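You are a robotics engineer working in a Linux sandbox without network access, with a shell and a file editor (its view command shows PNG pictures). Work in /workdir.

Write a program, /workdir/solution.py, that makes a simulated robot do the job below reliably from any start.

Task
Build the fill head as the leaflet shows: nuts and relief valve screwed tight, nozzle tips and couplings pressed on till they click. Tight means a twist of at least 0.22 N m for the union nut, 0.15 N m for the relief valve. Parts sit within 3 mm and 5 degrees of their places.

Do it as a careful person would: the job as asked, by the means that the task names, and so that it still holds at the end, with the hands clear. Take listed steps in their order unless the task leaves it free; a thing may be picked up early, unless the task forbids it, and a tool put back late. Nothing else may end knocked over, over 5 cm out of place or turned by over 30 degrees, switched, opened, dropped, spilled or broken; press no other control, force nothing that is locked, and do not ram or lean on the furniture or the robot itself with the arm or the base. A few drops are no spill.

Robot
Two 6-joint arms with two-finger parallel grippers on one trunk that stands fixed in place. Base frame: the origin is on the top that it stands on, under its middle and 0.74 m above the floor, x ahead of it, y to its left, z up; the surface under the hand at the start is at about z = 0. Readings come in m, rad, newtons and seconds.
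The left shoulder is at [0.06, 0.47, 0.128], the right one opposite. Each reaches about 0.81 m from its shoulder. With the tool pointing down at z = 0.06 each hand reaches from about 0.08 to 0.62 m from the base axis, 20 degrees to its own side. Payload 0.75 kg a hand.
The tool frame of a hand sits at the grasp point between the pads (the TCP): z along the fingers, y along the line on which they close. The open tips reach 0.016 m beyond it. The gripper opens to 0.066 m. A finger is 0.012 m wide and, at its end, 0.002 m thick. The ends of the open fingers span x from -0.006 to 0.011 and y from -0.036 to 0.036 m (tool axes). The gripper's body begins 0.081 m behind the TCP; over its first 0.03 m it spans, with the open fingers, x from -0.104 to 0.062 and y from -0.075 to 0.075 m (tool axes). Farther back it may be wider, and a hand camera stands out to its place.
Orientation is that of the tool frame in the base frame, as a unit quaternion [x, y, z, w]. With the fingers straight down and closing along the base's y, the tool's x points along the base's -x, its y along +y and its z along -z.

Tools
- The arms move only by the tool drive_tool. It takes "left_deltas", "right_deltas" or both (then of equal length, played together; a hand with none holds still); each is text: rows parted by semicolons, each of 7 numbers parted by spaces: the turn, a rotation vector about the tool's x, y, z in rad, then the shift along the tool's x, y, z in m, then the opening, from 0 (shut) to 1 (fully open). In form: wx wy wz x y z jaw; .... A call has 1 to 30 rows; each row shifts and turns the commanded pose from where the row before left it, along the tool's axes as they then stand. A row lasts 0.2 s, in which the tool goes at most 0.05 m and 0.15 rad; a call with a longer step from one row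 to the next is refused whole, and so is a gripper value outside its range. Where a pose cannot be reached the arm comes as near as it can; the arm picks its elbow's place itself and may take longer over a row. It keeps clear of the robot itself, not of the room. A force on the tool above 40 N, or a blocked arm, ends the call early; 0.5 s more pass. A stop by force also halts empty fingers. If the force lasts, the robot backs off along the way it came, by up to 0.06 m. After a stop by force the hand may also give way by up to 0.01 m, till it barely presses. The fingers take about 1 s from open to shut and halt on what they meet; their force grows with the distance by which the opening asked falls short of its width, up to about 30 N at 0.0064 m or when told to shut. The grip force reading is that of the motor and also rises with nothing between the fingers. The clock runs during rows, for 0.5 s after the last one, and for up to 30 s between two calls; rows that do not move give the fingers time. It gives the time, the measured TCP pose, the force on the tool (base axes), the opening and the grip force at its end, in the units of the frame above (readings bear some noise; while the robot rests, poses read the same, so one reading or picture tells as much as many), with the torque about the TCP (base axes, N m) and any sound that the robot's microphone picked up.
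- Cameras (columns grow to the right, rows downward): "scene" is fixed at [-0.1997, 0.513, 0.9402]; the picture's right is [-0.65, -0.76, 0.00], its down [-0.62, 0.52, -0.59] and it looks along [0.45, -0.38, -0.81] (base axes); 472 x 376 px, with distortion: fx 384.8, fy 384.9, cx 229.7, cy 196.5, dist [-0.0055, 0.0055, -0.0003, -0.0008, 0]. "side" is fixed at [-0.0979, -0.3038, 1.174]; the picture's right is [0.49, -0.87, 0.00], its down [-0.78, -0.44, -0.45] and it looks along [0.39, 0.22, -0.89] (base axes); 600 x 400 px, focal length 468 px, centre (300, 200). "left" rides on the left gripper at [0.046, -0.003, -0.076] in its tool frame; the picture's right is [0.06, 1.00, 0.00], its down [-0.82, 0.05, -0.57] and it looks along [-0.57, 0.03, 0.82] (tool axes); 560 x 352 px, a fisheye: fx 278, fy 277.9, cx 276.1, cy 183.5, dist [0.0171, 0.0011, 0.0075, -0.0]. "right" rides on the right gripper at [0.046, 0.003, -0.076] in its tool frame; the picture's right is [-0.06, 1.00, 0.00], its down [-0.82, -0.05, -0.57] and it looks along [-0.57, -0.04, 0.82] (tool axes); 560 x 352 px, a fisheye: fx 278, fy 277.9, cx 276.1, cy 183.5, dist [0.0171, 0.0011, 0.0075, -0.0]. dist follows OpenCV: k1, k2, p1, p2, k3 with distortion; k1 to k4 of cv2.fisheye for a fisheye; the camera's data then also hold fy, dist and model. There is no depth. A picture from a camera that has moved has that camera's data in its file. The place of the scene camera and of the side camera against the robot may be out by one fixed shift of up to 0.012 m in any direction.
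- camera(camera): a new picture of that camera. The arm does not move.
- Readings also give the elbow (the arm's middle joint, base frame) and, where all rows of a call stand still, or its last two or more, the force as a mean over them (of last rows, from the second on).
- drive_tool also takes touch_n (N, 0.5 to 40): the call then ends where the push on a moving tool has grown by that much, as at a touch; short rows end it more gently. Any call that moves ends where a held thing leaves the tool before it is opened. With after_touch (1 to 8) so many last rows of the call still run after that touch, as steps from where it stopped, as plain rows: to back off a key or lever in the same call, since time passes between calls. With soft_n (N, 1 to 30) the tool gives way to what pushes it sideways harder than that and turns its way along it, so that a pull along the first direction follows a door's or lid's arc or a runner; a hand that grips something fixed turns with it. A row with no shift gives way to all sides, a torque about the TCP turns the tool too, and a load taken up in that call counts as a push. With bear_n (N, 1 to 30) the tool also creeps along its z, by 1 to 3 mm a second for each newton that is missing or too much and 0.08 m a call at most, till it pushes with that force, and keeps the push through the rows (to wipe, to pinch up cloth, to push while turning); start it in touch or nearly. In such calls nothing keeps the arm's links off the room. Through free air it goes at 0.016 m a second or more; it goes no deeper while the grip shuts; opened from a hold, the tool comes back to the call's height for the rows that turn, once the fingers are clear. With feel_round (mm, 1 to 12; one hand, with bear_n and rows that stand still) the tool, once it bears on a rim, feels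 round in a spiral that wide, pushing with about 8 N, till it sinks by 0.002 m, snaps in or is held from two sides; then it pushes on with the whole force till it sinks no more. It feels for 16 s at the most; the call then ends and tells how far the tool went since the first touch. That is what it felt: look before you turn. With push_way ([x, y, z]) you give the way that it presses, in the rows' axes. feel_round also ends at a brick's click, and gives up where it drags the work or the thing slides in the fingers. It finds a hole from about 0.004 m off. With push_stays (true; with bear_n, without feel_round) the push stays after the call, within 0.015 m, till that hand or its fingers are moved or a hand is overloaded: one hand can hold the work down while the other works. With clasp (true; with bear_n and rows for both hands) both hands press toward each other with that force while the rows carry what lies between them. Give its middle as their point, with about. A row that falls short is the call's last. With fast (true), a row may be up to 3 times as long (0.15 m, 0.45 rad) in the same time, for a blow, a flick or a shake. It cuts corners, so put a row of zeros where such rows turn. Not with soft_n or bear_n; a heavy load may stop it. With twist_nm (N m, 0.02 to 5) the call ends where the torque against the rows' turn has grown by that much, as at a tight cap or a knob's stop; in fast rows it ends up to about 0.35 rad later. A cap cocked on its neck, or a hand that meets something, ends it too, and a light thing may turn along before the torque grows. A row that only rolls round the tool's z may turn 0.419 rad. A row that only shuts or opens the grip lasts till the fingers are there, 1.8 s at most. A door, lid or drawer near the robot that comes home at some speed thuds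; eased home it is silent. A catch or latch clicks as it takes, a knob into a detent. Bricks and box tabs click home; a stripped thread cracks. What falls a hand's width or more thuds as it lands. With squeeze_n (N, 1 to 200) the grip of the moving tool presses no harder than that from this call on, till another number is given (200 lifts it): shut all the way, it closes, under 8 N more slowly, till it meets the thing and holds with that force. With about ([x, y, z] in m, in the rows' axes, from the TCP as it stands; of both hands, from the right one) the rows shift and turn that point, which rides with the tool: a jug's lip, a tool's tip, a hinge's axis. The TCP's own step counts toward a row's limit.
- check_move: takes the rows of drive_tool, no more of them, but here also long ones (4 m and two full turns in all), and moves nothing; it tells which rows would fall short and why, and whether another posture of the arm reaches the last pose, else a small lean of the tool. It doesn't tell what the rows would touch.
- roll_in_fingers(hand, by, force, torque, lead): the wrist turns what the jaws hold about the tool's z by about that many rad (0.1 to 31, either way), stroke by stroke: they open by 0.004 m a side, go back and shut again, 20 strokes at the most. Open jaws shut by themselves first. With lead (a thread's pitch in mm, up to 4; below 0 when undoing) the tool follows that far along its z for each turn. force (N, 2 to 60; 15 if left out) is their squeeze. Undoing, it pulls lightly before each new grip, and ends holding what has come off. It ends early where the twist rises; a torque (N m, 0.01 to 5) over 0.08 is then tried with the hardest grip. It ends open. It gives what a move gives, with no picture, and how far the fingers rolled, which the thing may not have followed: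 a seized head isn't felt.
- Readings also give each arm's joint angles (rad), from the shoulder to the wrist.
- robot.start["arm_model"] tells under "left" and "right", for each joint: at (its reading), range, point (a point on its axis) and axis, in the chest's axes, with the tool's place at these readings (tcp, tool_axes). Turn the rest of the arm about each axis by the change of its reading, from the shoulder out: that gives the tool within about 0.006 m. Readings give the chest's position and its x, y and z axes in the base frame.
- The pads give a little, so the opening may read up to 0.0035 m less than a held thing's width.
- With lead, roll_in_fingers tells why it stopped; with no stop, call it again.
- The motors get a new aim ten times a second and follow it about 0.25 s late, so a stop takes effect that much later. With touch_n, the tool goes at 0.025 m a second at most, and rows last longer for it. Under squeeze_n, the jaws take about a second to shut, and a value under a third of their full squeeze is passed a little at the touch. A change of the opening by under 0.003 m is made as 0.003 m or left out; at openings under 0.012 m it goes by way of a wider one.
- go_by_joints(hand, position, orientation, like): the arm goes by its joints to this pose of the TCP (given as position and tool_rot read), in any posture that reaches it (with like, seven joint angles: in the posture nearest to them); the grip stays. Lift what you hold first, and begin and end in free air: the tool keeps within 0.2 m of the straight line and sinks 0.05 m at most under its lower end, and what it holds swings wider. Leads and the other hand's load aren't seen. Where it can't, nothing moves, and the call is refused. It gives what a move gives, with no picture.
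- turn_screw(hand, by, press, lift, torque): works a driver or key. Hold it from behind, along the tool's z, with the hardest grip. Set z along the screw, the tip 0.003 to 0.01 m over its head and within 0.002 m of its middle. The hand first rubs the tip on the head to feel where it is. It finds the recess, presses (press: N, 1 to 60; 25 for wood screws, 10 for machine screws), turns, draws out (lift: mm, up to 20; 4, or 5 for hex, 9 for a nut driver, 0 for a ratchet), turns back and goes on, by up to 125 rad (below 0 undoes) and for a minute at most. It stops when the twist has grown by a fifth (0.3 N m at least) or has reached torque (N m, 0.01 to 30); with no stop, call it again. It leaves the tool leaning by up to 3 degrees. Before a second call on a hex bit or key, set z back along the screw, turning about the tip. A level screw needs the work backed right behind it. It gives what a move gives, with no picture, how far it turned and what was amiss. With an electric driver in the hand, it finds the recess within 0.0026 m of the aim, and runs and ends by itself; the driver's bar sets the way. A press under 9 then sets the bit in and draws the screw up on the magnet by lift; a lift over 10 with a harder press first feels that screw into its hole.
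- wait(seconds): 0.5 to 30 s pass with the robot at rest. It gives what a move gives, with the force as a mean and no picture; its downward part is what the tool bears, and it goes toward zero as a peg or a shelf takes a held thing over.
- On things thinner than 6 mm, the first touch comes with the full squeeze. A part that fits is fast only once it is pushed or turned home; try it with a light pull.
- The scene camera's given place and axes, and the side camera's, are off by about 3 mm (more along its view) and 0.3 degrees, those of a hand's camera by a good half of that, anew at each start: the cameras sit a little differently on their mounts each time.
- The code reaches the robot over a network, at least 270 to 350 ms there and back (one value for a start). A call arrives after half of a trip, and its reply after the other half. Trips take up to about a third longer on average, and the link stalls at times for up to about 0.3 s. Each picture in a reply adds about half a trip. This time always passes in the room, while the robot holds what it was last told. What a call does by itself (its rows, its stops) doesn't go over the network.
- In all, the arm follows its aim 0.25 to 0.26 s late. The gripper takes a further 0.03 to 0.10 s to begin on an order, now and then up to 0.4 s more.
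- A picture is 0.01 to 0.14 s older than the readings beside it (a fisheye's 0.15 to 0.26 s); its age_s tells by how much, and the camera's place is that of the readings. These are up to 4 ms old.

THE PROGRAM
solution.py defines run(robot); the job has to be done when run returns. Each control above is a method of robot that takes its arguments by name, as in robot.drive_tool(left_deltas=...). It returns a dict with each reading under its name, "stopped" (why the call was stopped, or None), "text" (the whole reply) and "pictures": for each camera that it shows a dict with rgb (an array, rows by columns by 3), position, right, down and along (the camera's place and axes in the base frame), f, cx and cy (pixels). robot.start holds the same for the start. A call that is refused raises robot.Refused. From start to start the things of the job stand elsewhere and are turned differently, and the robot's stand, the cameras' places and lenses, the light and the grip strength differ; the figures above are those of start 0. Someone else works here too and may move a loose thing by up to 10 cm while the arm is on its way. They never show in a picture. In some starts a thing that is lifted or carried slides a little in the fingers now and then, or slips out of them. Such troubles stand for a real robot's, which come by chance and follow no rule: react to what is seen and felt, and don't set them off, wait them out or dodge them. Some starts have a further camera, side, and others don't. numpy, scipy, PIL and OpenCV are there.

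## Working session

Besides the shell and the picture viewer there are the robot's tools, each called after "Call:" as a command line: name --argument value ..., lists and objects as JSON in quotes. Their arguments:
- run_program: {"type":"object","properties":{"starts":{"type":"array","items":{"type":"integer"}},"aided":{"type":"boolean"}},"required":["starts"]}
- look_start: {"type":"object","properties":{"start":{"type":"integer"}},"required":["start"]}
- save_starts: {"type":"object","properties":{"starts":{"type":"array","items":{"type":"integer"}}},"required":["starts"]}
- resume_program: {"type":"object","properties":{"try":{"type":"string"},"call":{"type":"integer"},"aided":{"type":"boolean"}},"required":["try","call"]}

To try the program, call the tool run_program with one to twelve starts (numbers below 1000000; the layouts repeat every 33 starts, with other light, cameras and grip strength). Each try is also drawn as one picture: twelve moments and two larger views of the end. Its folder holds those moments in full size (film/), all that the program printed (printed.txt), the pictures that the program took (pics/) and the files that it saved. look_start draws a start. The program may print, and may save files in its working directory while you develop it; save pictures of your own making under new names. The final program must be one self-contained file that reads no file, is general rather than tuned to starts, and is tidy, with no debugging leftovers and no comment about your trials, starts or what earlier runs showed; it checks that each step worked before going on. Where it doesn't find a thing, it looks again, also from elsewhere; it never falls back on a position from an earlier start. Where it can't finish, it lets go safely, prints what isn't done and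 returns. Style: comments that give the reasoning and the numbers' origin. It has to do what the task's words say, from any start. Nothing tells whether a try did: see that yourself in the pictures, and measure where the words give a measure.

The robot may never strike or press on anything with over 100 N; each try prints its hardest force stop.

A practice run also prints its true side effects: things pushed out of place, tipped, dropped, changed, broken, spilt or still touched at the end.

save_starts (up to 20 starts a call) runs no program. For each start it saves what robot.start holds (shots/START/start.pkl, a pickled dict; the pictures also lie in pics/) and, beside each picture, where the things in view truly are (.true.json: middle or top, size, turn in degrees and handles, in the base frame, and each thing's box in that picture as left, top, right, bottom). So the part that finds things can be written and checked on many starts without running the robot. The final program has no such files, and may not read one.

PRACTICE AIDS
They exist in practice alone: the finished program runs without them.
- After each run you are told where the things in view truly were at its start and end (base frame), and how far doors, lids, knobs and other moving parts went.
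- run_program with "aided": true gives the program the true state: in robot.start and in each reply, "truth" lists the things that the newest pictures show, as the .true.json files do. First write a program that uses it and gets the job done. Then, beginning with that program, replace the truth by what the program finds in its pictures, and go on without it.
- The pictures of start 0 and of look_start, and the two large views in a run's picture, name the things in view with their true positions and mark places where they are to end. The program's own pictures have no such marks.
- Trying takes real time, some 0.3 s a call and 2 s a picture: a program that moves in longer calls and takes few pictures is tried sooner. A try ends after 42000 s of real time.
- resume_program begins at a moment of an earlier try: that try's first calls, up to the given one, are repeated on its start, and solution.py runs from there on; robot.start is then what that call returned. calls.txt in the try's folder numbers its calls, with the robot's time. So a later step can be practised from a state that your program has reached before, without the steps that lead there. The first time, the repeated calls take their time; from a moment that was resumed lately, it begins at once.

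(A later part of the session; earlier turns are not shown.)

```bash
cd /workdir && cat src/30_camera.py src/35_plan.py
```

```text
# --------------------------------------------------------------------------
# Hand camera pictures, and fitting a model's edges to them.
# --------------------------------------------------------------------------

# Corners of the finger on the tool's +y side, y counted from the pad at the tip.
FINGER = MM * np.array([[-1.5, 0, 15.7], [8.7, 0, 15.7], [-24.4, 6.2, -48.6], [17.7, 22.4, -30.3],
                        [-1.5, 2, 15.7], [8.7, 2, 15.7], [-19, 23, -30], [17.7, 4.5, -30.3],
                        [-27, 28, -49], [29, 28, -48], [29, 6.2, -48], [-19, 30, -73], [-19, 7, -73],
                        [20, 30, -73], [20, 7, -73]])
FULL_OPENING = 66.1 * MM


def finger_corners(width, side):
    return (FINGER + width / 2 * Y) * [1, side, 1]


def finger_edges(width):
    """The edges near the fingers' ends that the hand camera sees against the room."""
    found = []
    for side in (1, -1):
        far_tip, near_tip, inner, outer = finger_corners(width, side)[:4]
        found += [line_edge(far_tip, (far_tip + inner) / 2, -side * Y, DARK, 2 * MM),
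                  line_edge(far_tip, near_tip, -side * Y, DARK, 1.5 * MM),
                  line_edge(near_tip, 0.3 * near_tip + 0.7 * outer, Z, DARK, 2.5 * MM)]
    return np.vstack(found)


def picture_pose(picture):
    u, _, v = np.linalg.svd(np.array([picture["right"], picture["down"], picture["along"]], float).T)
    return frame(u @ v, picture["position"])


def sample(image, uv):
    flat = uv.astype(np.float32).reshape(len(uv), -1, 2)
    values = cv2.remap(image, flat, None, cv2.INTER_LINEAR, borderMode=cv2.BORDER_REPLICATE)
    return values.reshape(uv.shape[:-1] + image.shape[2:])


class View:
    """One fisheye picture. pose is the camera's in the room, mount its pose in the tool."""

    def __init__(self, picture, pose, mount, width, table_tint):
        self.rgb = picture["rgb"].astype(np.float32)
        self.focal = np.array([picture["f"], picture.get("fy", picture["f"])])
        self.centre = np.array([picture["cx"], picture["cy"]])
        self.bend = np.r_[np.asarray(picture["dist"])[::-1], 1.0]
        self.pose, self.mount, self.table_tint = pose, mount, table_tint
        rows, columns = self.rgb.shape[:2]
        # The lens leaves the corners black, and an edge needs some pixels on both sides.
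        self.lit = np.zeros((rows, columns), np.uint8)
        self.lit[4:-4, 4:-4] = 1
        v, u = np.mgrid[:rows, :columns]
        self.lit[np.hypot(u - columns / 2, v - rows / 2) > 0.53 * columns] = 0
        self.free = self.lit.copy()
        for side in (1, -1):
            self.blank(self.cover([apply(pose @ invert(mount), finger_corners(width, side))]))

    def cover(self, pieces):
        """The pixels that these convex bodies, each given by corners in the room, cover."""
        mask = np.zeros_like(self.lit)
        for corners in pieces:
            if len(corners) < 20:       # the lens bends long edges
                s = np.linspace(0, 0.5, 5)[:, None, None, None]
                corners = (corners[:, None] * s + corners * (1 - s)).reshape(-1, 3)
            cv2.fillConvexPoly(mask, cv2.convexHull(np.round(8 * self.pixels(corners)).astype(np.int32)), 1, shift=3)
        return mask

    def blank(self, mask, margin=2):
        self.free[cv2.dilate(mask, np.ones((2 * margin + 1,) * 2, np.uint8)) > 0] = 0

    def tint(self):
        """How much greener than red, and than blue, each pixel is, whatever its brightness."""
        level = np.log(cv2.GaussianBlur(self.rgb, (0, 0), 0.7) + 8)
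        return level[..., 1:2] - level[..., ::2]

    def foreign(self):
        """0 where a pixel has the table's green, 1 where it is grey or of another colour."""
        return np.clip(((self.table_tint - self.tint()) / [0.2, 0.3]).max(-1), 0, 1)

    def project(self, points):
        r = np.hypot(points[..., 0], points[..., 1]) + 1e-12
        theta = np.minimum(np.arctan2(r, points[..., 2]), 1.7)
        return points[..., :2] * (theta * np.polyval(self.bend, theta ** 2) / r)[..., None] * self.focal + self.centre

    def pixels(self, points):
        """Where points of the room show in the picture."""
        return self.project(apply(invert(self.pose), points))

    def rays(self, uv):
        """The directions in the room in which these pixels look."""
        xy = (np.asarray(uv, float) - self.centre) / self.focal
        theta = bent = norm(xy)
        for _ in range(5):
            theta = bent / np.polyval(self.bend, theta ** 2)
        rays = np.concatenate([unit(xy) * np.sin(theta)[..., None], np.cos(theta)[..., None]], -1)
        return rays @ self.pose[:3, :3].T

    def at_height(self, uv, z):
        rays = self.rays(uv)
        return self.pose[:3, 3] + rays * ((z - self.pose[2, 3]) / np.minimum(rays[..., 2:], -1e-3))

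    def shows(self, uv, mask=None):
        mask = self.free if mask is None else mask
        u, v = np.moveaxis(np.clip(np.round(uv), 0, np.array(mask.shape[::-1]) - 1).astype(int), -1, 0)
        return mask[v, u] > 0


class Fit:
    """The pose of a model that best explains the picture, given a guess and its spread.

    guess is the model's pose in the camera, covariance that of a twist in the model's axes,
    and edges_from(eye) lists the edges to be seen from a point given in those axes.
    """

    NOISE = 3.0      # grey levels a pixel: a weaker step may be the grain of the picture

    def __init__(self, view, guess, covariance, edges_from, mask=None):
        self.view, self.guess, self.edges_from, self.mask = view, guess, edges_from, mask
        self.prior = np.linalg.inv(covariance)
        self.twist, self.covariance, self.pose = np.zeros(6), covariance, guess
        self.matched, self.share, self.quality, self.merit = 0, 0.0, 0.0, -np.inf
        edges, uv, normals, slopes = self.in_view(guess)
        if len(edges) < 8:
            return
        doubt = np.sqrt(np.percentile(np.einsum("ni,ij,nj->n", slopes, covariance, slopes), 80))
        if doubt < 1.5:
            self.refine(np.zeros(6), (4, 3, 2))
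            return
        for start in self.starts(edges, normals, covariance, doubt):
            self.refine(start, (np.clip(doubt, 4, 12), np.clip(doubt / 2, 3, 6), 3, 2, 2))

    def in_view(self, pose):
        """The visible edge samples, their pixels and normals, and how a twist moves them."""
        edges = self.edges_from(invert(pose)[:3, 3])
        uv = self.view.project(apply(pose, edges[:, :3]))
        seen = self.view.shows(uv, self.mask)
        edges, uv = edges[seen], uv[seen]
        points = edges[:, :3]
        flow = (self.view.project(apply(pose, points[:, None] + 1e-5 * np.eye(3))) - uv[:, None]) / 1e-5
        normals = unit(np.einsum("ni,nij->nj", edges[:, 3:6], flow))[:, ::-1] * [1, -1]
        shift = np.einsum("nij,nj->ni", flow, normals)
        side = np.where((shift * edges[:, 6:9]).sum(1, keepdims=True) < 0, -1, 1)
        return edges, uv, normals * side, np.c_[np.cross(points, shift), shift] * side

    @staticmethod
    def strength(change, colour):
        """How strongly a change of colour (inner minus outer side) is of the wanted kind."""
        return np.where(colour.any(-1), (change * colour).sum(-1), np.maximum(norm(change) / 1.7, change @ NOT_GREEN))

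    def starts(self, edges, normals, covariance, doubt, tries=1500):
        """The few best of many poses drawn from the spread, judged on a blurred picture."""
        blur = float(np.clip(doubt / 4, 1, 5))
        image = cv2.GaussianBlur(self.view.rgb, (0, 0), blur)
        every = slice(None, None, max(1, len(edges) // 70))
        edges, normals = edges[every], normals[every]
        twists = np.random.default_rng(0).normal(0, 1.2, (tries, 6)) @ np.linalg.cholesky(covariance).T
        turns = Rotation.from_rotvec(twists[:, :3]).as_matrix()
        uv = self.view.project(apply(self.guess, edges[:, :3] @ turns.transpose(0, 2, 1) + twists[:, None, 3:]))
        step = self.strength(sample(image, uv - blur * normals) - sample(image, uv + blur * normals), edges[:, 9:])
        score = np.where(self.view.shows(uv, self.mask), np.tanh(step / 25), 0.2).sum(1)
        return [np.zeros(6)] + list(twists[np.argsort(-score)[:4]])

    def search(self, uv, normals, colour, reach):
        """The offset along each normal of the best edge within reach, and its strength."""
        s = np.arange(-round(reach) - 1, round(reach) + 1.1, 0.5)
        line = uv[:, None] + normals[:, None] * s[:, None]
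        across = normals[:, None, ::-1] * [1, -1]
        values = sum(sample(self.view.rgb, line + k * across) for k in (-1, 0, 1)) / 3
        change = cv2.GaussianBlur(values[:, :-2] - values[:, 2:], (5, 1), 1.0)
        step, s, k = self.strength(change, colour[:, None]), s[1:-1], np.arange(len(uv))
        peak = (step[:, 1:-1] >= step[:, :-2]) & (step[:, 1:-1] > step[:, 2:])
        merit = np.sqrt(np.maximum(step[:, 1:-1], 0)) * peak * np.exp(-0.5 * (s[1:-1] / reach) ** 2)
        i = merit.argmax(1) + 1
        before, top, after = step[k, i - 1], step[k, i], step[k, i + 1]
        fine = np.clip(0.5 * (before - after) / np.minimum(before - 2 * top + after, -1e-6), -1, 1)
        return s[i] + 0.5 * fine, top * peak[k, i - 1]

    def refine(self, twist, reaches):
        pose = self.guess @ from_twist(twist)
        for reach in reaches:
            edges, uv, normals, slopes = self.in_view(pose)
            if len(edges) < 8:
                return
            offset, step = self.search(uv, normals, edges[:, 9:], reach)
            # Samples scatter by 0.3 pixel, and neighbours share their errors.
            trust = np.clip(step / self.NOISE - 1, 0, 1) / (0.3 ** 2 * (1 + len(edges) / 25))
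            move = np.zeros(6)
            for softness in np.geomspace(reach, max(0.9, reach / 4), 5):
                weight = trust / (1 + ((offset - slopes @ move) / softness) ** 2) ** 2
                information = slopes.T @ (slopes * weight[:, None]) + self.prior
                move = np.linalg.solve(information, slopes.T @ (weight * offset) - self.prior @ twist)
            pose = pose @ from_twist(move)
            twist = to_twist(invert(self.guess) @ pose)
        miss = offset - slopes @ move
        quality = np.tanh(step / (3 * self.NOISE)) * np.exp(-0.5 * (miss / 0.7) ** 2)
        merit = (quality - 0.25).sum() - 0.5 * twist @ self.prior @ twist
        if merit > self.merit:
            good = (abs(miss) < 1) & (step > 1.5 * self.NOISE)
            self.merit, self.matched, self.share, self.quality = merit, good.sum(), good.mean(), quality.mean()
            self.twist, self.pose, self.covariance = twist, pose, np.linalg.inv(information)
            self.samples = np.c_[uv + normals * offset[:, None], good]

    def surprise(self):
        """How many standard deviations the pose found lies from the guess."""
        return np.sqrt(self.twist @ self.prior @ self.twist)


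# --------------------------------------------------------------------------
# Finding things: the pictures are laid over each other in a plan of the table.
# --------------------------------------------------------------------------

class Plan:
    """The table from above, at the height of the parts' middles, averaged over the views."""

    STEP, HEIGHT = 2 * MM, 14 * MM

    def __init__(self, views, known, low=(-0.08, -0.74), high=(0.72, 0.64)):
        self.low = np.array(low)
        x, y = np.meshgrid(*(np.arange(a, b, self.STEP) for a, b in zip(low, high)), indexing="ij")
        self.points = np.stack([x, y, 0 * x + self.HEIGHT], -1)
        total = np.zeros(x.shape + (5,))
        for view in views:
            hidden = view.cover([piece for body in known for piece in body.pieces()])
            uv = view.pixels(self.points)
            # Views from straight above have the least parallax.
            weight = unit(view.pose[:3, 3] - self.points)[..., 2] ** 6 * view.shows(uv, view.free > hidden)
            layers = np.dstack([view.rgb, view.foreign(), np.ones(hidden.shape)]).astype(np.float32)
            total += weight[..., None] * np.dstack([sample(layers[..., :4], uv), np.ones(x.shape)])
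        self.seen = total[..., 4] > 0.03
        mean = total / (total[..., 4:] + 1e-6)
        self.rgb, foreign = mean[..., :3], mean[..., 3]
        # Glare pales the table; what is not table stands out from that.
        glare = cv2.medianBlur(np.uint8(255 * np.minimum(foreign, 0.6) * self.seen), 51) / 255
        self.taken = self.seen & (foreign > 0.55 + 0.4 * glare)

    def blobs(self):
        """The masks of the things that the plan shows."""
        mask = cv2.morphologyEx(np.uint8(self.taken), cv2.MORPH_OPEN, np.ones((2, 2)), anchor=(0, 0))
        count, labels = cv2.connectedComponents(np.uint8(binary_fill_holes(self.taken & binary_dilation(mask))), None, 4)
        return [blob for k in range(1, count) if (blob := labels == k).sum() * self.STEP ** 2 > 130 * MM ** 2]

    def rectangle(self, blob):
        """The pose (x along its length) and the sides of the least rectangle round a blob."""
        corners = cv2.boxPoints(cv2.minAreaRect(np.float32(self.points[blob][:, :2])))
        short, long = sorted(corners[[1, 3]] - corners[0], key=norm)
        return frame(rot_z(heading(long)), np.r_[corners.mean(0), 0]), norm(long), norm(short)

    def hue(self, blob):
        """The name of a blob's colour, and its brightness against the table round it."""
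        table = np.median(self.rgb[binary_dilation(blob, iterations=12) & self.seen & ~self.taken], 0)
        colour = np.median(self.rgb[binary_erosion(blob)], 0)
        red, _, blue = np.log((colour + 8) / (colour[1] + 8)) - np.log((table + 8) / (table[1] + 8)) - [0.23, 0, 0.13]
        name = "blue" if blue - red > 0.45 else "grey" if red - blue < 0.45 else "brass" if red < -0.55 * blue else "orange"
        return name, colour.sum() / table.sum()

    def apart(self, blob):
        """Whether bare table is seen round most of a blob."""
        ring = binary_dilation(np.pad(blob, 4), iterations=4) & ~binary_dilation(np.pad(blob, 4))
        return np.pad(self.seen & ~self.taken, 4)[ring].mean() > 0.5

    def guesses(self, blob, kind):
        """The resting poses of this kind of part, with how well each one's outline matches the blob."""
        points = self.points[blob][:, :2]
        centre = points.mean(0)
        cells = tuple(np.clip(np.round((points - centre) / self.STEP).astype(int) + 40, 0, 80).T)
        for rest in kind.rests:
            for yaw in np.arange(0, 6.28, np.pi / 12) if np.sin(rest) > 0.1 else [0]:
                template, offset = silhouette(kind, rest, yaw)
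                shared = template[cells].sum()
                yield shared / (template.sum() + len(points) - shared), kind.resting(rest, yaw, centre - offset)


@lru_cache(None)
def silhouette(kind, rest, yaw):
    """A part from above in the plan's cells, centred, and its centre's offset from the part's middle."""
    def draw(middle):
        fine = np.zeros((324, 324), np.float32)
        for piece in Body(kind, kind.resting(rest, yaw, middle)).pieces():
            cv2.fillConvexPoly(fine, cv2.convexHull(np.int32(np.round(piece[:, 1::-1] * 4 / Plan.STEP + 161.5))), 1)
        return fine
    offset = (np.argwhere(draw(np.zeros(2))).mean(0) - 161.5) * Plan.STEP / 4
    return cv2.resize(draw(-offset), (81, 81), interpolation=cv2.INTER_AREA), offset


def resting_spread(pose, middle, shift, yaw, height=0.7 * MM, lean=0.01):
    """The spread of a thing's pose on the table, for twists in its own axes."""
    carry = carry_over(invert(pose) @ frame(at=middle))
    return carry @ spread(lean, lean, yaw, shift, shift, height) @ carry.T


def refine(body, middle, edges_from, views, others, shift, yaw):
    """Fit a body on the table in one view after the other. Gives the share of its edges found."""
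    matched = samples = 0
    for view in views:
        near = [b for b in others if b is not body and b.distance(middle[None])[0] < 0.12]
        fit = Fit(view, invert(view.pose) @ body.pose, resting_spread(body.pose, middle, shift, yaw),
                  unhidden(edges_from, body.pose, near))
        if fit.matched >= 10:
            matched, samples = matched + fit.quality * fit.matched / fit.share, samples + fit.matched / fit.share
            if fit.share > 0.5:
                body.pose, shift, yaw = view.pose @ fit.pose, min(shift, 1.5 * MM), min(yaw, 0.06)
    return matched / (samples + 5)


def best_views(views, point, count):
    """The views that show this point from nearest and most steeply, the best one last."""
    def worth(view):
        sight = view.pose[:3, 3] - point
        ring = circle_edge(point, 20 * MM, ANY, 8)[:, :3]
        return view.shows(view.pixels(ring)).mean() ** 3 * unit(sight)[2] ** 2 / norm(sight)
    return sorted(views, key=worth)[-count:]


def identify(plan, blob, kinds, views, others):
    """The part, in the resting pose, whose edges the views show most clearly at a blob; or None."""
    hue, shade = plan.hue(blob)
    guesses = sorted(((match, kind, pose) for kind in kinds if kind.hue == hue for match, pose in plan.guesses(blob, kind)),
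                     key=lambda guess: -guess[0])
    best, tried = None, []
    for match, kind, pose in guesses:
        if match < max(0.4, guesses[0][0] - 0.15) or len(tried) == 5:
            break
        if any(kind is other.shape and pose[:3, 2] @ other.pose[:3, 2] > 0.92 for other in tried):
            continue
        part = Part(kind, pose, shade=shade)
        tried.append(part)
        part.clarity = refine(part, part.middle(), kind.edges, best_views(views, part.middle(), 2), others, 2.5 * MM, 0.15)
        if part.clarity > (best.clarity if best else 0.3):
            best = part
    return best
```

```bash
cd /workdir && cat src/40_arm.py src/45_space.py
```

```text
# --------------------------------------------------------------------------
# The arms. Joints: waist, shoulder, elbow, forearm roll, wrist pitch, tool roll.
# --------------------------------------------------------------------------

# Link lengths from robot.start["arm_model"].
UPPER_ARM, FOREARM, HAND = np.array([0.05955, 0, 0.3]), 0.3, 0.1997
# Inside the joints' ranges, and away from the stretched elbow and the straight wrist.
LOWEST = np.array([-2.9, -1.6, 0.42, -2.8, 0.3, -2.85])
HIGHEST = np.array([2.9, 1.17, 2.95, 2.8, 2.12, 2.85])
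POINTING_DOWN = np.diag([-1.0, 1, -1])


class Trouble(Exception):
    """A step has not worked out; the text says how."""


def tool_turn(azimuth, tilt):
    """Fingers down, then raised by tilt towards the azimuth; the fisheye is then underneath."""
    return rot_z(azimuth) @ rot_y(-tilt) @ POINTING_DOWN


class Arm:
    """One arm: where its tool truly is, and how to get it to a pose in spite of friction.

    The readings differ from the truth by degrees. A Kalman filter, fed by pictures of the
    manifold, learns the reasons: joint offsets, sag under gravity, play in the forearm, the
    base's place and the camera's mount. A last part holds only near the latest picture.
    """

    OFFSETS, SAG, PLAY, BASE, MOUNT, LOCAL = (slice(0, 6), slice(6, 10), 10, slice(11, 14),
                                              slice(14, 20), slice(20, 26))
    LOCAL_SPREAD = spread(1e-3, 1.5e-3, 2e-3, 5e-3, 4e-3, 3e-3)

    def __init__(self, robot, side):
        self.robot, self.side = robot, side
        self.sign = 1 if side == "left" else -1
        self.shoulder = np.add(robot.start["arm_model"][side]["point"][1], robot.start["chest position"])
        self.read(robot.start)
        self.given_mount = invert(self.forward(self.q)) @ picture_pose(robot.start["pictures"][side])
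        self.state = np.zeros(26)
        self.covariance = spread(0.02, 0.02, 0.025, 0.05, 0.05, 0.05, 1.5e-3, 3e-3, 0.01, 0.01, 0.01,
                                 0.008, 0.008, 0.005, *[0.003] * 3, *[0.002] * 3, *[0] * 6)
        self.covariance[self.LOCAL, self.LOCAL] = self.LOCAL_SPREAD
        self.last_look = self.q
        self.command, self.aim, self.direction, self.jaw = self.q, self.q, np.zeros(6), 1.0
        self.held, self.table_tint = None, None

    # ---- kinematics

    def links(self, q):
        """The frames of upper arm, forearm, forearm's end and tool."""
        upper = frame(rot_z(q[0]) @ rot_y(q[1]), self.shoulder)
        fore = upper @ frame(rot_y(q[2]), UPPER_ARM)
        wrist = fore @ frame(rot_z(q[3]), FOREARM * Z)
        pitch = rot_y(q[4])
        return upper, fore, wrist, wrist @ frame(pitch @ rot_z(q[5]), HAND * pitch[:, 2])

    def forward(self, q):
        return self.links(q)[3]

    def inverse(self, T):
        """The joints for a pose, with the wrist pitched down; None if it is out of reach."""
        wrist = T[:3, 3] - HAND * T[:3, 2] - self.shoulder
        upper, slant = norm(UPPER_ARM), np.arctan2(UPPER_ARM[0], UPPER_ARM[2])
        cosine = (wrist @ wrist - upper ** 2 - FOREARM ** 2) / (2 * upper * FOREARM)
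        if abs(cosine) > 1:
            return None
        bend, waist = np.arccos(cosine), heading(wrist)
        lean = np.arctan2(norm(wrist[:2]), wrist[2]) - np.arctan2(FOREARM * np.sin(bend), upper + FOREARM * cosine)
        M = (rot_z(waist) @ rot_y(lean + bend)).T @ T[:3, :3]
        return np.array([waist, lean - slant, bend + slant, np.arctan2(M[1, 2], M[0, 2]),
                         np.arccos(np.clip(M[2, 2], -1, 1)), np.arctan2(M[2, 1], -M[2, 0])])

    def gravity(self, q):
        """The torque of the arm's own weight on each joint; the masses (kg) are estimates."""
        upper, fore, wrist, tool = self.links(q)
        hand = 0.8 * (apply(tool, [-0.01, 0, -0.1]) - wrist[:3, 3])
        from_elbow = hand + 0.8 * FOREARM * fore[:3, 2] + 0.73 * 0.187 * fore[:3, 2]
        from_shoulder = from_elbow + upper[:3, :3] @ (1.53 * UPPER_ARM + 0.79 * 0.207 * Z)
        moments = np.array([from_shoulder, from_elbow, hand, hand])
        axes = np.array([upper[:3, 1], upper[:3, 1], fore[:3, 2], wrist[:3, 1]])
        return np.r_[0, 9.81 * (moments[:, 0] * axes[:, 1] - moments[:, 1] * axes[:, 0]), 0]

    # ---- the true pose

    def nearness(self, q):
        return np.exp(-norm(q - self.last_look) / 0.8)

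    def error(self, q, state, torque):
        """True joints minus read ones."""
        error = state[self.OFFSETS] + state[self.LOCAL] * self.nearness(q) + np.r_[0, state[self.SAG], 0] * torque
        error[3] += state[self.PLAY] * np.tanh(torque[3] / 0.05)
        return error

    def tool(self, q=None):
        q = self.q if q is None else q
        return shifted(self.forward(q + self.error(q, self.state, self.gravity(q))), self.state[self.BASE])

    def mount(self):
        return self.given_mount @ from_twist(self.state[self.MOUNT])

    def joints_for(self, T, exact=True):
        """The readings at which the tool truly has this pose; None outside the safe ranges."""
        true = self.inverse(shifted(T, -self.state[self.BASE]))
        if true is None:
            return None
        q = true - self.state[self.OFFSETS]
        for _ in range(2 if exact else 0):
            q = true - self.error(q, self.state, self.gravity(q))
        return q if (q > LOWEST).all() and (q < HIGHEST).all() else None

    def look(self):
        """A new picture, with the camera's pose as far as it is known."""
        picture = self.robot.camera(camera=self.side)["pictures"][self.side]
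        q = self.inverse(picture_pose(picture) @ invert(self.given_mount))
        if q is not None and abs(q - self.q).max() < 0.05:
            self.q = q
        kept = self.nearness(self.q)
        self.state[self.LOCAL] *= kept
        self.covariance[self.LOCAL] *= kept
        self.covariance[:, self.LOCAL] *= kept
        self.covariance[self.LOCAL, self.LOCAL] += (1 - 0.95 * kept ** 2) * self.LOCAL_SPREAD
        self.last_look = self.q
        return View(picture, self.tool() @ self.mount(), self.mount(), self.width, self.table_tint)

    def sensitivity(self, model):
        """How the state moves a model at this pose in the picture, as a twist in its axes."""
        torque = self.gravity(self.q)

        def camera(state):
            tool = shifted(self.forward(self.q + self.error(self.q, state, torque)), state[self.BASE])
            return tool @ self.given_mount @ from_twist(state[self.MOUNT])

        back = invert(model) @ camera(self.state)
        return np.array([to_twist(back @ invert(camera(self.state + 1e-5 * e)) @ model) / 1e-5
                         for e in np.eye(len(self.state))]).T

    def learn(self, sensitivity, fit):
        """Take in a fit whose guess and spread came from the state by this sensitivity."""
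        gain = self.covariance @ sensitivity.T @ fit.prior
        self.state = self.state + gain @ fit.twist
        self.covariance = self.covariance - gain @ (np.linalg.inv(fit.prior) - fit.covariance) @ gain.T

    def learn_mount(self, view):
        """The open fingers show where the camera sits on the hand."""
        sensitivity = np.zeros((6, len(self.state)))
        sensitivity[:, self.MOUNT] = -carry_over(view.mount)
        covariance = sensitivity @ self.covariance @ sensitivity.T + spread(*[1e-3] * 3, *[0.15 * MM] * 3)
        edges = finger_edges(self.width)
        fit = Fit(view, invert(view.mount), covariance, lambda eye: edges, view.lit)
        if fit.share < 0.7:
            return False
        self.learn(sensitivity, fit)
        view.mount, view.pose = self.mount(), self.tool() @ self.mount()
        return True

    # ---- moving

    def read(self, reply):
        self.reply = reply
        turn = Rotation.from_quat(reply[self.side + "_tool_rot"]).as_matrix()
        q = self.inverse(frame(turn, reply[self.side + "_position"]))
        self.q = self.joint_readings(reply) if q is None else q
        self.width = reply[self.side + "_gripper_width"]
        self.grip_force = reply[self.side + "_grip_force"]
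        self.force = np.array(reply.get(self.side + "_mean force", reply[self.side + "_force"]))

    def joint_signs(self):
        """The left arm counts its waist and its two rolls the other way round."""
        return np.array([-self.sign, 1, 1, -self.sign, 1, -self.sign])

    def joint_readings(self, reply):
        return np.delete(reply[self.side + "_joint angles"], 2) * self.joint_signs()

    def lag(self, q, direction):
        """Command minus reading for joints that arrive in this direction (from measured steps)."""
        torque = self.gravity(q)
        sag = np.array([0, 3, 7.5, 0, 1, 0]) + np.array([0, 2.8, 0, 8, 5, 0]) * torque
        friction = np.array([2.2, 9.5, 7.5, 2.5, 3.3, 2.8]) + np.array([0, 1.35, 0, 0, 0, 0]) * abs(torque)
        return (direction * friction - sag) * 1e-3

    def synchronise(self):
        """Make the robot's commanded pose a known one: rows only tell changes."""
        command = self.q + self.lag(self.q, np.zeros(6))
        T = self.forward(command)
        self.read(self.robot.go_by_joints(
            hand=self.side, position=T[:3, 3].tolist(), orientation=Rotation.from_matrix(T[:3, :3]).as_quat().tolist(),
            like=np.insert(command * self.joint_signs(), 2, 0).tolist()))
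        self.command, self.aim, self.direction = command, self.q, np.zeros(6)

    def send(self, commands, step=45 * MM, pause=1, **options):
        """Drive the commanded joints through these values, a row going one step at the most."""
        poses, last = [self.forward(self.command)], self.command
        for command in commands:
            count = 1
            while True:
                part = [self.forward(last + (command - last) * (k + 1) / count) for k in range(count)]
                rows = np.array([to_twist(invert(a) @ b) for a, b in zip(poses[-1:] + part, part)])
                excess = max(norm(rows[:, :3]).max() / 0.14, norm(rows[:, 3:]).max() / step,
                             abs(command - last).max() / count / 0.2)
                if excess <= 1:
                    break
                count = max(count + 1, int(count * excess))
            poses, last = poses + part, command
        rows = [to_twist(invert(a) @ b) for a, b in zip(poses, poses[1:])] + [np.zeros(6)] * pause
        for first in range(0, len(rows), 30):
            text = ";".join(" ".join(f"{v:.7f}" for v in (*row, self.jaw)) for row in rows[first:first + 30])
            self.read(self.robot.drive_tool(**{self.side + "_deltas": text}, **options))
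            if self.reply["stopped"]:
                self.after_stop()
                return False
        self.command = last
        return True

    def after_stop(self):
        if "now the measured one" in self.reply["stopped"]:
            self.command, self.aim, self.direction = self.q, self.q, np.zeros(6)
        else:
            reply = self.reply
            self.synchronise()
            self.reply = reply

    def follow(self, path, free=True, **options):
        """Bring the readings through these joint values. False if the robot stopped the move."""
        commands = []
        for q in path:
            self.direction = np.where(abs(q - self.aim) > 1.2e-3, np.sign(q - self.aim), self.direction)
            self.aim = q
            commands.append(q + self.lag(q, self.direction))
        if not self.send(commands, **options):
            return False
        if free:
            self.trim()
        return True

    def trim(self):
        """Book what a free move has left over as an error in the command, so the next makes up for it.

        The tool's place drifts slowly, so most of its error stays; its turn mostly scatters.
        """
        aimed, reached = self.forward(self.aim), self.forward(self.q)
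        standing = self.inverse(frame(aimed[:3, :3], reached[:3, 3]))
        if standing is not None and norm(reached[:3, 3] - aimed[:3, 3]) < 10 * MM:
            self.command = self.command + 0.7 * (standing - self.aim) + 0.25 * (self.q - standing)

    def miss(self, T, point=(0, 0, 0)):
        """How far a point that rides with the tool is from where this pose would have it."""
        return apply(T, point) - apply(self.tool(), point)

    def home_in(self, T, point=(0, 0, 0), within=0.5 * MM, tries=4):
        """Come down to the pose again until a point of the tool is that near its place, seen from above.

        Every joint backs off and arrives the way it will go on, so that friction acts alike each time.
        """
        for _ in range(tries):
            q, above = self.joints_for(T), self.joints_for(shifted(T, 3 * MM * Z))
            if q is None or above is None or norm(self.miss(T, point) * [1, 1, 0.25]) < within:
                return
            onward = np.where(abs(q - above) > 0.4e-3, np.sign(q - above), np.where(self.direction < 0, -1, 1))
            back = q - onward * np.maximum(abs(q - above), [3e-3, 6e-3, 4e-3, 3e-3, 3e-3, 3e-3])
            self.follow([back, back, q])

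    def set_jaw(self, width, **options):
        self.jaw = float(np.clip(width / FULL_OPENING, 0, 1))
        self.send([], pause=2, **options)


# --------------------------------------------------------------------------
# Free space.
# --------------------------------------------------------------------------

# Behind the fingers, in tool axes: their rail, the fisheye on its bracket, a second
# camera's housing, and motor with wrist. Last the forearm, in its own axes.
HAND_BODY = [Hull(Box(*ends).corners) for ends in (
    ((-20, -77, -104), (30, 77, -79)), ((-40, -50, -125), (30, 50, -85)), ((30, -12, -110), (62, 12, -72)),
    ((-124, -24, -140), (-30, 24, -92)), ((-36, -42, -230), (42, 42, -100)))]
FOREARM_BODY = Hull(Box((-32, -40, -300), (32, 40, 30)).corners)
POLE = Turned([(60, 0), (60, 45), (40, 45), (40, 600)])
ARM_BASE, BASE_BOX = Turned([(106, 0), (106, 8), (72, 79), (42, 79), (42, 190)]), Box((-195, -52, 0), (-60, 52, 65))
# The other arm, roughly: upper arm, forearm and hand, each in its own axes.
LIMBS = Box((-40, -50, 0), (90, 50, 340)), Box((-40, -50, 0), (40, 50, 300)), Box((-125, -80, -230), (65, 80, 20))


@lru_cache(None)
def hand_hulls(width_mm):
    return [Hull(finger_corners(width_mm * MM, side)) for side in (1, -1)] + HAND_BODY


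class Space:
    """Tells how near an arm comes to a set of bodies and to the table."""

    FAR = 30 * MM

    def __init__(self, bodies, floor=0.0):
        self.points, self.floor = np.vstack([body.skin() for body in bodies]), floor

    def hand_gap(self, tool, width, load=None):
        """load is a hull that rides with the tool. The fingertips may come close to the table."""
        hulls = hand_hulls(round(width / MM)) + ([load] if load else [])
        points = apply(invert(tool), self.points[norm(self.points - apply(tool, -0.08 * Z)) < 0.2])
        heights = [(hull.corners @ tool[2, :3]).min() + tool[2, 3] - self.floor for hull in hulls]
        return min(min(heights[:2]) + 5 * MM, *heights[2:], *(hull.gap(points, self.FAR) for hull in hulls))

    def gap(self, arm, q, width, load=None):
        _, _, wrist, tool = (shifted(T, arm.state[arm.BASE]) for T in arm.links(q + arm.state[arm.OFFSETS]))
        points = self.points[norm(self.points - apply(wrist, -0.13 * Z)) < 0.2]
        return min(self.hand_gap(tool, width, load), FOREARM_BODY.gap(apply(invert(wrist), points), self.FAR))

    def passes(self, arm, path, width, load, margin):
        """Whether the joint path keeps the margin; near its ends, only as much as they have."""
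        first, last = (self.gap(arm, q, width, load) - 2 * MM for q in (path[0], path[-1]))
        for a, b in zip(path, path[1:]):
            count = 1 + int(sweep(b - a) / 0.03)
            for q in np.linspace(a, b, count, endpoint=False)[::-1]:
                needed = min(margin, first + 0.1 * sweep(q - path[0]), last + 0.1 * sweep(q - path[-1]))
                if self.gap(arm, q, width, load) < needed:
                    return False
        return True

    def route(self, arm, goal, width, load=None, margin=20 * MM):
        """Joint values that lead to the goal: straight if that is free, else over the top."""
        start, rng = arm.q, np.random.default_rng(0)
        if self.passes(arm, [start, goal], width, load, margin):
            return [goal]
        lifts = [(0.05, 0), (0.1, 0), (0.1, 0.08), (0.18, 0.03), (0.26, 0.05), (0.26, 0.18)]
        for attempt in range(120):
            up, back = lifts[attempt % len(lifts)]
            vias = [raised(arm, start, up, back), raised(arm, goal, up, back)]
            if attempt >= len(lifts):
                detour = np.mean(vias, 0) + rng.normal(0, 1, 6) * [0.3, 0.25, 0.25, 0.3, 0.3, 0.6]
                vias = [vias[0]] * rng.integers(2) + [np.clip(detour, LOWEST, HIGHEST)] + [vias[1]] * rng.integers(2)
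            if self.passes(arm, [start, *vias, goal], width, load, margin * (1 - attempt / 200)):
                return [*vias, goal]
        raise Trouble("no free way for the " + arm.side + " arm")


def sweep(change):
    """About how far any point of the hand goes for this change of the joints."""
    return norm(change * [0.55, 0.55, 0.4, 0.17, 0.22, 0.13])


def raised(arm, q, up, back):
    """The posture with the wrist higher and drawn back, and the tool turned as little as may be."""
    T = arm.forward(q)
    wrist = T[:3, 3] - HAND * T[:3, 2] - arm.shoulder
    height = min(wrist[2] + up, max(wrist[2], 0.46))
    out = np.clip(norm(wrist[:2]) - back, min(norm(wrist[:2]), 0.25), np.sqrt(0.59 ** 2 - height ** 2))
    lifted = arm.inverse(shifted(T, np.r_[unit(wrist[:2]) * out, height] - wrist))
    return q if lifted is None else np.clip(lifted, LOWEST, HIGHEST)
```

```bash
cd /workdir && cat src/50_cell.py src/55_grasps.py src/60_hands.py
```

```text
# --------------------------------------------------------------------------
# The work cell: what stands where, and looking at it.
# --------------------------------------------------------------------------

# The line of sight (tool axes) through the middle of the picture's part above the fingers.
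SIGHT = unit(np.array([-0.3, 0, 0.95]))


def table_tint(view):
    """The tint of the bare table, which fills most of a picture taken from high up."""
    tint = view.tint()[(view.free > 0) & (view.rgb[..., 1] > 40)]
    tint = tint[tint[:, 1] > -0.1]
    return np.median(tint[tint[:, 0] > np.percentile(tint[:, 0], 90) - 0.1], 0)


class Cell:
    def __init__(self, robot):
        self.robot = robot
        self.arms = [Arm(robot, "left"), Arm(robot, "right")]
        self.manifold = None
        self.plate, self.parts, self.rack = [], [], []
        # Until the table has been surveyed, tubes may stand anywhere and the leaflet anywhere behind.
        self.floor = 0.135
        self.leaflet = [Body(Box((0, -550, 0), (10, 550, 270)), frame(at=0.5 * X))]

    def bodies(self, without=()):
        stand = [Body(shape, frame(at=(arm.shoulder + arm.state[arm.BASE]) * [1, 1, 0]))
                 for arm in self.arms for shape in (ARM_BASE, BASE_BOX)]
        return [b for b in [Body(POLE, frame())] + stand + self.plate + self.rack + self.leaflet + self.parts
                if b not in without]

    def other(self, arm):
        return self.arms[arm is self.arms[0]]

    def space(self, arm, without=()):
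        upper, fore, _, tool = self.other(arm).links(self.other(arm).q)
        limbs = [Body(shape, pose) for shape, pose in zip(LIMBS, (upper, fore, tool))]
        return Space(self.bodies([arm.held, *without]) + limbs, self.floor)

    def travel(self, arm, goal):
        load = arm.held and Hull(apply(arm.grip, arm.held.shape.skin))
        path = self.space(arm).route(arm, goal, max(arm.width, arm.jaw * FULL_OPENING), load)
        if not arm.follow(path):
            raise Trouble("stopped on the way: " + arm.reply["stopped"])

    def viewpoint(self, arm, target, azimuth, tilt, distance):
        """The joints at which the hand camera has the target in the free part of its picture."""
        turn = tool_turn(azimuth, tilt)
        return arm.joints_for(frame(turn, target - turn @ (distance * SIGHT + arm.given_mount[:3, 3])), False)

    # ---- the manifold, and the arms' errors

    def find_manifold(self, view):
        """Its place in a plan of the picture: a grey rectangle of its size with table beside it."""
        step = 4 * MM
        x, y = np.meshgrid(np.arange(0.1, 0.48, step), np.arange(-0.45, 0.45, step), indexing="ij")
        uv = view.pixels(np.stack([x, y, 0 * x + PLATE_TOP], -1))
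        grey = sample(view.foreign().astype(np.float32), uv) * (sample(view.rgb, uv)[..., 0] > 55)
        vote = ((2 * grey - 1) * view.shows(uv)).astype(np.float32)
        size = np.round((PLATE.high - PLATE.low)[1::-1] / step).astype(int)
        inner, outer = (cv2.boxFilter(vote, -1, tuple(size + k), normalize=False) for k in (0, 12))
        score = (2 * inner - outer) / size.prod()
        best = np.unravel_index(score.argmax(), score.shape)
        return frame(at=(x[best], y[best], 0)) if score[best] > 0.85 else None

    def sight_manifold(self, arm, view=None):
        """Take a picture and correct the arm's model by where the manifold shows in it."""
        view = view or arm.look()
        sensitivity = arm.sensitivity(self.manifold)
        covariance = sensitivity @ arm.covariance @ sensitivity.T + spread(*[3e-4] * 3, *[0.1 * MM] * 3)
        in_front = [b for b in self.bodies(self.plate[:6] + self.leaflet) if norm(b.pose[:2, 3] - self.manifold[:2, 3]) < 0.3]
        fit = Fit(view, invert(view.pose) @ self.manifold, covariance, unhidden(manifold_edges, self.manifold, in_front))
        view.fixed = fit.matched >= 25 and fit.share > 0.6 and fit.surprise() < 5
        if view.fixed:
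            arm.learn(sensitivity, fit)
            view.pose, view.mount = arm.tool() @ arm.mount(), arm.mount()
        view.fit = fit
        return view

    def place_manifold(self, pose):
        self.manifold = pose
        pieces = [(PLATE, 0 * Z), (BRACKETS, 0 * Z), *((PORT, place) for place in PORT_PLACES),
                  (POST, BEER_PLACE), (STUD, STUD_PLACE), (POST, GAS_PLACE)]
        self.plate = [Body(shape, shifted(pose, place)) for shape, place in pieces]

    def calibrate(self, arm):
        """Look at the manifold from high up in postures that differ as much as they can."""
        rng, space, first = np.random.default_rng(0), self.space(arm), self.manifold is None
        if first:
            # The manifold is put where the first picture has it; the base's place takes up the error.
            arm.covariance[arm.BASE, arm.BASE] += spread(0.03, 0.03, 0)
        postures = []
        while len(postures) < 60:
            target = (0.3 * X if first else self.manifold[:3, 3]) + [0, rng.uniform(-0.05, 0.15) * arm.sign, PLATE_TOP]
            q = self.viewpoint(arm, target, rng.uniform(-np.pi, np.pi), rng.uniform(-0.7, 0.7), rng.uniform(0.2, 0.34))
            if q is not None and abs(q[5]) < 2.2 and abs(q[3]) < 1.3 and space.gap(arm, q, FULL_OPENING) >= space.FAR:
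                postures.append(q)
        postures.sort(key=lambda q: -(arm.forward(q) @ arm.given_mount)[2, 3] + 0.3 * arm.forward(q)[2, 2])
        done, tints, mounted = [], [], False
        while len(done) < 7:
            if len(postures) < 44:
                raise Trouble("the " + arm.side + " hand's camera doesn't make out the manifold")
            q = postures.pop(0)
            self.travel(arm, q)
            view = arm.look()
            mounted = mounted or arm.learn_mount(view)
            tints.append(table_tint(view))
            arm.table_tint = view.table_tint = np.median(tints, 0)
            if self.manifold is None and (pose := self.find_manifold(view)) is not None:
                self.place_manifold(pose)
            if self.manifold is not None and self.sight_manifold(arm, view).fixed:
                done.append(q)
                postures.sort(key=lambda p: -norm((p - np.array(done)) * [2, 1, 1, 1, 1, 0.4]).min())
        # Put the room's origin back where the robot has its own, as well as the arms so far tell.
        calibrated = [arm] if first else self.arms
        error = np.mean([each.state[each.BASE] for each in calibrated], 0) * [1, 1, 0]
        for each in calibrated:
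            each.state[each.BASE] -= error
        self.place_manifold(shifted(self.manifold, -error))

    def park(self, arm):
        q = arm.joints_for(frame(tool_turn(0.5 * arm.sign, 0), (0.3, 0.6 * arm.sign, 0.27)))
        if abs(q - arm.q).max() > 0.1:
            self.travel(arm, q)

    def survey_postures(self, arm):
        """High over the arm's half of the table, with the camera turned all ways."""
        stations = [(0.24, 0.20), (0.38, 0.16), (0.42, 0.36), (0.41, 0.56), (0.28, 0.62), (0.28, 0.40)]
        for k, (x, y) in enumerate(stations):
            at = np.array([x, y * arm.sign, 0.23])
            for roll in (-2.1, 0, 2.1)[::(-1) ** k]:
                for tilt in (-0.15, 0, 0.15):
                    q = arm.joints_for(frame(tool_turn(heading(at - arm.shoulder) + roll, tilt), at))
                    if q is not None:
                        yield q
                        break

    # ---- the loose things

    def survey(self):
        views = []
        for arm in self.arms:
            for q in self.survey_postures(arm):
                self.travel(arm, q)
                views.append(self.sight_manifold(arm))
            self.park(arm)
        self.take_stock(views)
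        self.floor = 0.0

    def take_stock(self, views):
        known = self.bodies(self.parts + self.rack + self.leaflet)
        plan = Plan(views, known)
        for blob in plan.blobs():
            pose, length, width = plan.rectangle(blob)
            if 0.39 < length < 0.48 and 0.5 < pose[0, 3] < 0.8 and width > 0.08:
                turn = rot_z((heading(pose[:3, 1]) + np.pi / 2) % np.pi - np.pi / 2)
                foot = frame(turn, pose[:3, 3] - turn[:, 0] * width / 2)
                self.leaflet = [Body(LEAFLET_FOOT, foot), Body(LEAFLET, foot @ frame(rot_y(LEAFLET_LEAN)))]
            elif not plan.apart(blob):
                continue
            elif abs(length - 0.195) < 0.02 and abs(width - 0.067) < 0.015 and blob.sum() * plan.STEP ** 2 > 0.8 * length * width:
                rack = Body(RACK, pose)
                rack.clarity = refine(rack, pose[:3, 3], lambda eye: block_edges(RACK, eye), best_views(views, pose[:3, 3], 3), known, 3 * MM, 0.03)
                self.rack = [rack]
                self.parts += [Part(TUBE, frame(at=apply(rack.pose, place)), "racked") for place in RACK_PLACES]
            elif length < 0.13 and (part := identify(plan, blob, KINDS[1:], views, known)):
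                self.parts.append(part)
# --------------------------------------------------------------------------
# Choosing grips. The pads always close across a part's axis, so a grip is
# given by the hand's lean from that axis and its spin about it.
# --------------------------------------------------------------------------

LEANS = np.radians([0, 180] + [side * lean for lean in (12, 25, 37, 45, 52, 62, 76, 90, 110, 128, 143, 160)
                               for side in (1, -1)])
SPINS = np.arange(24) * np.pi / 12
# The point (tool axes) that grips: in the pads' middle, 6 mm short of their ends.
PAD = np.array([3.5, 0, 10]) * MM
# Beyond this tilt of the hand its body meets the table or the manifold.
MOST_TILT = 1.1
# What a hand must keep from other things at a grip; it is placed to about 1.5 mm.
LEAST_GAP, EASY_GAP = 2.5 * MM, 12 * MM


def grip_pose(kind, lean):
    """A part's pose in the tool. At lean 0 its top points at the wrist; above 0, to the fisheye's side."""
    turn = rot_y(np.pi - lean)
    return frame(turn, PAD - kind.waist * turn[:, 2])


def opening(kind):
    """The opening at which the fingers pass a part, with 5 mm to spare on each side."""
    return min(kind.girth + 10 * MM, FULL_OPENING)


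def strain(q):
    """A cost that grows near the joints' limits, where the arm is placed less well."""
    return 0.3 * abs(q[3]) + 0.1 * abs(q[5]) + (np.maximum(0.25 - np.minimum(q - LOWEST, HIGHEST - q), 0) * 4).sum()


Hold = namedtuple("Hold", "cost arm grip tool")


class Station:
    """A pose at which a part is taken up or set down, by a straight move of rise from above."""

    def __init__(self, cell, part, pose, rise):
        self.cell, self.part, self.pose, self.rise = cell, part, pose, rise
        self.spaces, self.holds = {}, {}

    def hold(self, arm, lean):
        """The best way for this arm to hold the part here at this lean; None if there is none."""
        if (arm, lean) not in self.holds:
            self.holds[arm, lean] = self.search(arm, grip_pose(self.part.shape, lean))
        return self.holds[arm, lean]

    def search(self, arm, grip):
        options, best, upright = [], None, along(self.pose[:3, 2], self.pose[:3, 3])
        for spin in SPINS:
            tool = upright @ frame(rot_z(spin)) @ invert(grip)
            tilt = np.arccos(-tool[2, 2].clip(-1, 1))
            if tilt < MOST_TILT and abs(tool[2, 1]) < 0.1 and (q := arm.joints_for(tool, False)) is not None:
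                options.append(Hold(strain(q) + tilt, arm, grip, tool))
        for option in sorted(options, key=lambda hold: hold.cost):
            if best and option.cost > best.cost:
                break
            gap = self.gap(arm, option.tool)
            cost = option.cost + 3 * max(0, 1 - gap / EASY_GAP)
            if gap > LEAST_GAP and (not best or cost < best.cost):
                best = option._replace(cost=cost)
        return best

    def gap(self, arm, tool):
        """The least gap that the open hand keeps on its way down to this pose."""
        if arm not in self.spaces:
            self.spaces[arm] = Space(self.cell.bodies([self.part]))
        least = np.inf
        for height in np.linspace(0, self.rise, 2 + int(self.rise / (25 * MM))):
            q = arm.joints_for(shifted(tool, height * Z), False)
            least = min(least, 0 if q is None else self.spaces[arm].gap(arm, q, opening(self.part.shape)))
            if least <= LEAST_GAP:
                break
        return least

    def link(self, other):
        """The best pair of holds by which one arm takes the part from here to another station."""
        pairs = [(take, give) for arm in self.cell.arms for lean in LEANS
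                 if (take := self.hold(arm, lean)) and (give := other.hold(arm, lean))]
        return min(pairs, key=lambda pair: pair[0].cost + pair[1].cost, default=None)
# --------------------------------------------------------------------------
# Taking parts up and setting them down.
# --------------------------------------------------------------------------

class Hands(Cell):
    def line(self, arm, start, end):
        """The joints along a straight move of the tool; None if some of it is out of reach."""
        move = to_twist(invert(start) @ end)
        count = 1 + int(norm(move[3:]) / (20 * MM) + norm(move[:3]) / 0.2)
        path = [arm.joints_for(start @ from_twist(move * (k + 1) / count)) for k in range(count)]
        return None if any(q is None for q in path) else path

    def glide(self, arm, end, step=12 * MM, **options):
        path = self.line(arm, arm.tool(arm.aim), end)
        if path is None:
            raise Trouble("out of the " + arm.side + " arm's reach")
        return arm.follow(path, step=step, **options)

    def go_to(self, arm, tool):
        q = arm.joints_for(tool)
        if q is None:
            raise Trouble("out of the " + arm.side + " arm's reach")
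        self.park(self.other(arm))
        self.travel(arm, q)

    def sight_held(self, arm, view, shift=1.5 * MM, lean=0.05):
        """Fit the held part in the picture; the pads leave it free to slide and swing between them."""
        kind, camera = arm.held.shape, invert(view.mount)
        fingers = [Body(hull, frame()) for hull in hand_hulls(round(arm.width / MM) + 2)[:2]]
        carry = carry_over(invert(arm.grip) @ frame(at=PAD))
        covariance = carry @ spread(0.015, lean, 0.015, shift, 0.4 * MM, shift) @ carry.T
        fit = Fit(view, camera @ arm.grip, covariance, unhidden(kind.edges, arm.grip, fingers, 0.3 * MM), view.lit)
        if fit.share > 0.6:
            arm.grip = view.mount @ fit.pose
        return fit

    def take(self, part, hold, rise):
        arm, kind, expected = hold.arm, part.shape, part.pose
        arm.jaw = opening(kind) / FULL_OPENING
        self.go_to(arm, shifted(hold.tool, rise * Z))
        view = self.sight_manifold(arm)
        if refine(part, part.middle(), kind.edges, [view], self.bodies(), 2.5 * MM, 0.08) < 0.3:
            raise Trouble("the " + kind.name + " is not where it was")
        # The hand follows the part's shift and, if it lies on its side, its turn.
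        waists = [apply(pose, kind.waist * Z) for pose in (expected, part.pose)]
        turn = (heading(part.pose[:3, 2]) - heading(expected[:3, 2])) * (abs(expected[2, 2]) < 0.9)
        tool = frame(rot_z(turn), np.r_[waists[1][:2], waists[0][2]]) @ frame(at=-waists[0]) @ hold.tool
        self.glide(arm, shifted(tool, 4 * MM * Z))
        arm.home_in(shifted(tool, 4 * MM * Z), within=0.8 * MM)
        self.glide(arm, tool, free=False)
        arm.set_jaw(0)
        if not -4.5 * MM < arm.width - kind.girth < 1.5 * MM:
            raise Trouble("the fingers didn't close on the " + kind.name)
        arm.held, part.state = part, "held"
        arm.grip = invert(arm.tool()) @ tool @ hold.grip
        arm.grip[1, 3] = 0
        self.glide(arm, shifted(tool, rise * Z))
        self.sight_held(arm, arm.look())

    def over(self, arm, hold, height):
        """The tool's pose that has the held part at this height over where the hold was to put it."""
        goal = hold.tool @ hold.grip
        planned = hold.grip[:3, 2], hold.grip[:3, 3]
        swing = Rotation.align_vectors([arm.grip[:3, 2]], [planned[0]])[0].as_matrix()
        return shifted(goal, height * Z) @ invert(frame(swing @ hold.grip[:3, :3], arm.grip[:3, 3]))

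    def height(self, arm, hold):
        """How far the held part's foot is over where the hold was to put it."""
        return (arm.tool() @ arm.grip - hold.tool @ hold.grip)[2, 3]

    def hover(self, arm, hold, height):
        """Bring the held part's foot right over its place, by the manifold in the hand's pictures."""
        self.glide(arm, self.over(arm, hold, height))
        for _ in range(3):
            self.sight_held(arm, self.sight_manifold(arm))
            tool = self.over(arm, hold, height)
            miss = norm(arm.miss(tool, arm.grip[:3, 3])[:2])
            arm.home_in(tool, arm.grip[:3, 3])
            if miss < 1.5 * MM:
                break

    def let_go(self, arm, rise):
        part = arm.held
        part.pose, arm.held = arm.tool() @ arm.grip, None
        arm.set_jaw(opening(part.shape))
        self.glide(arm, shifted(arm.tool(), rise * Z))
```

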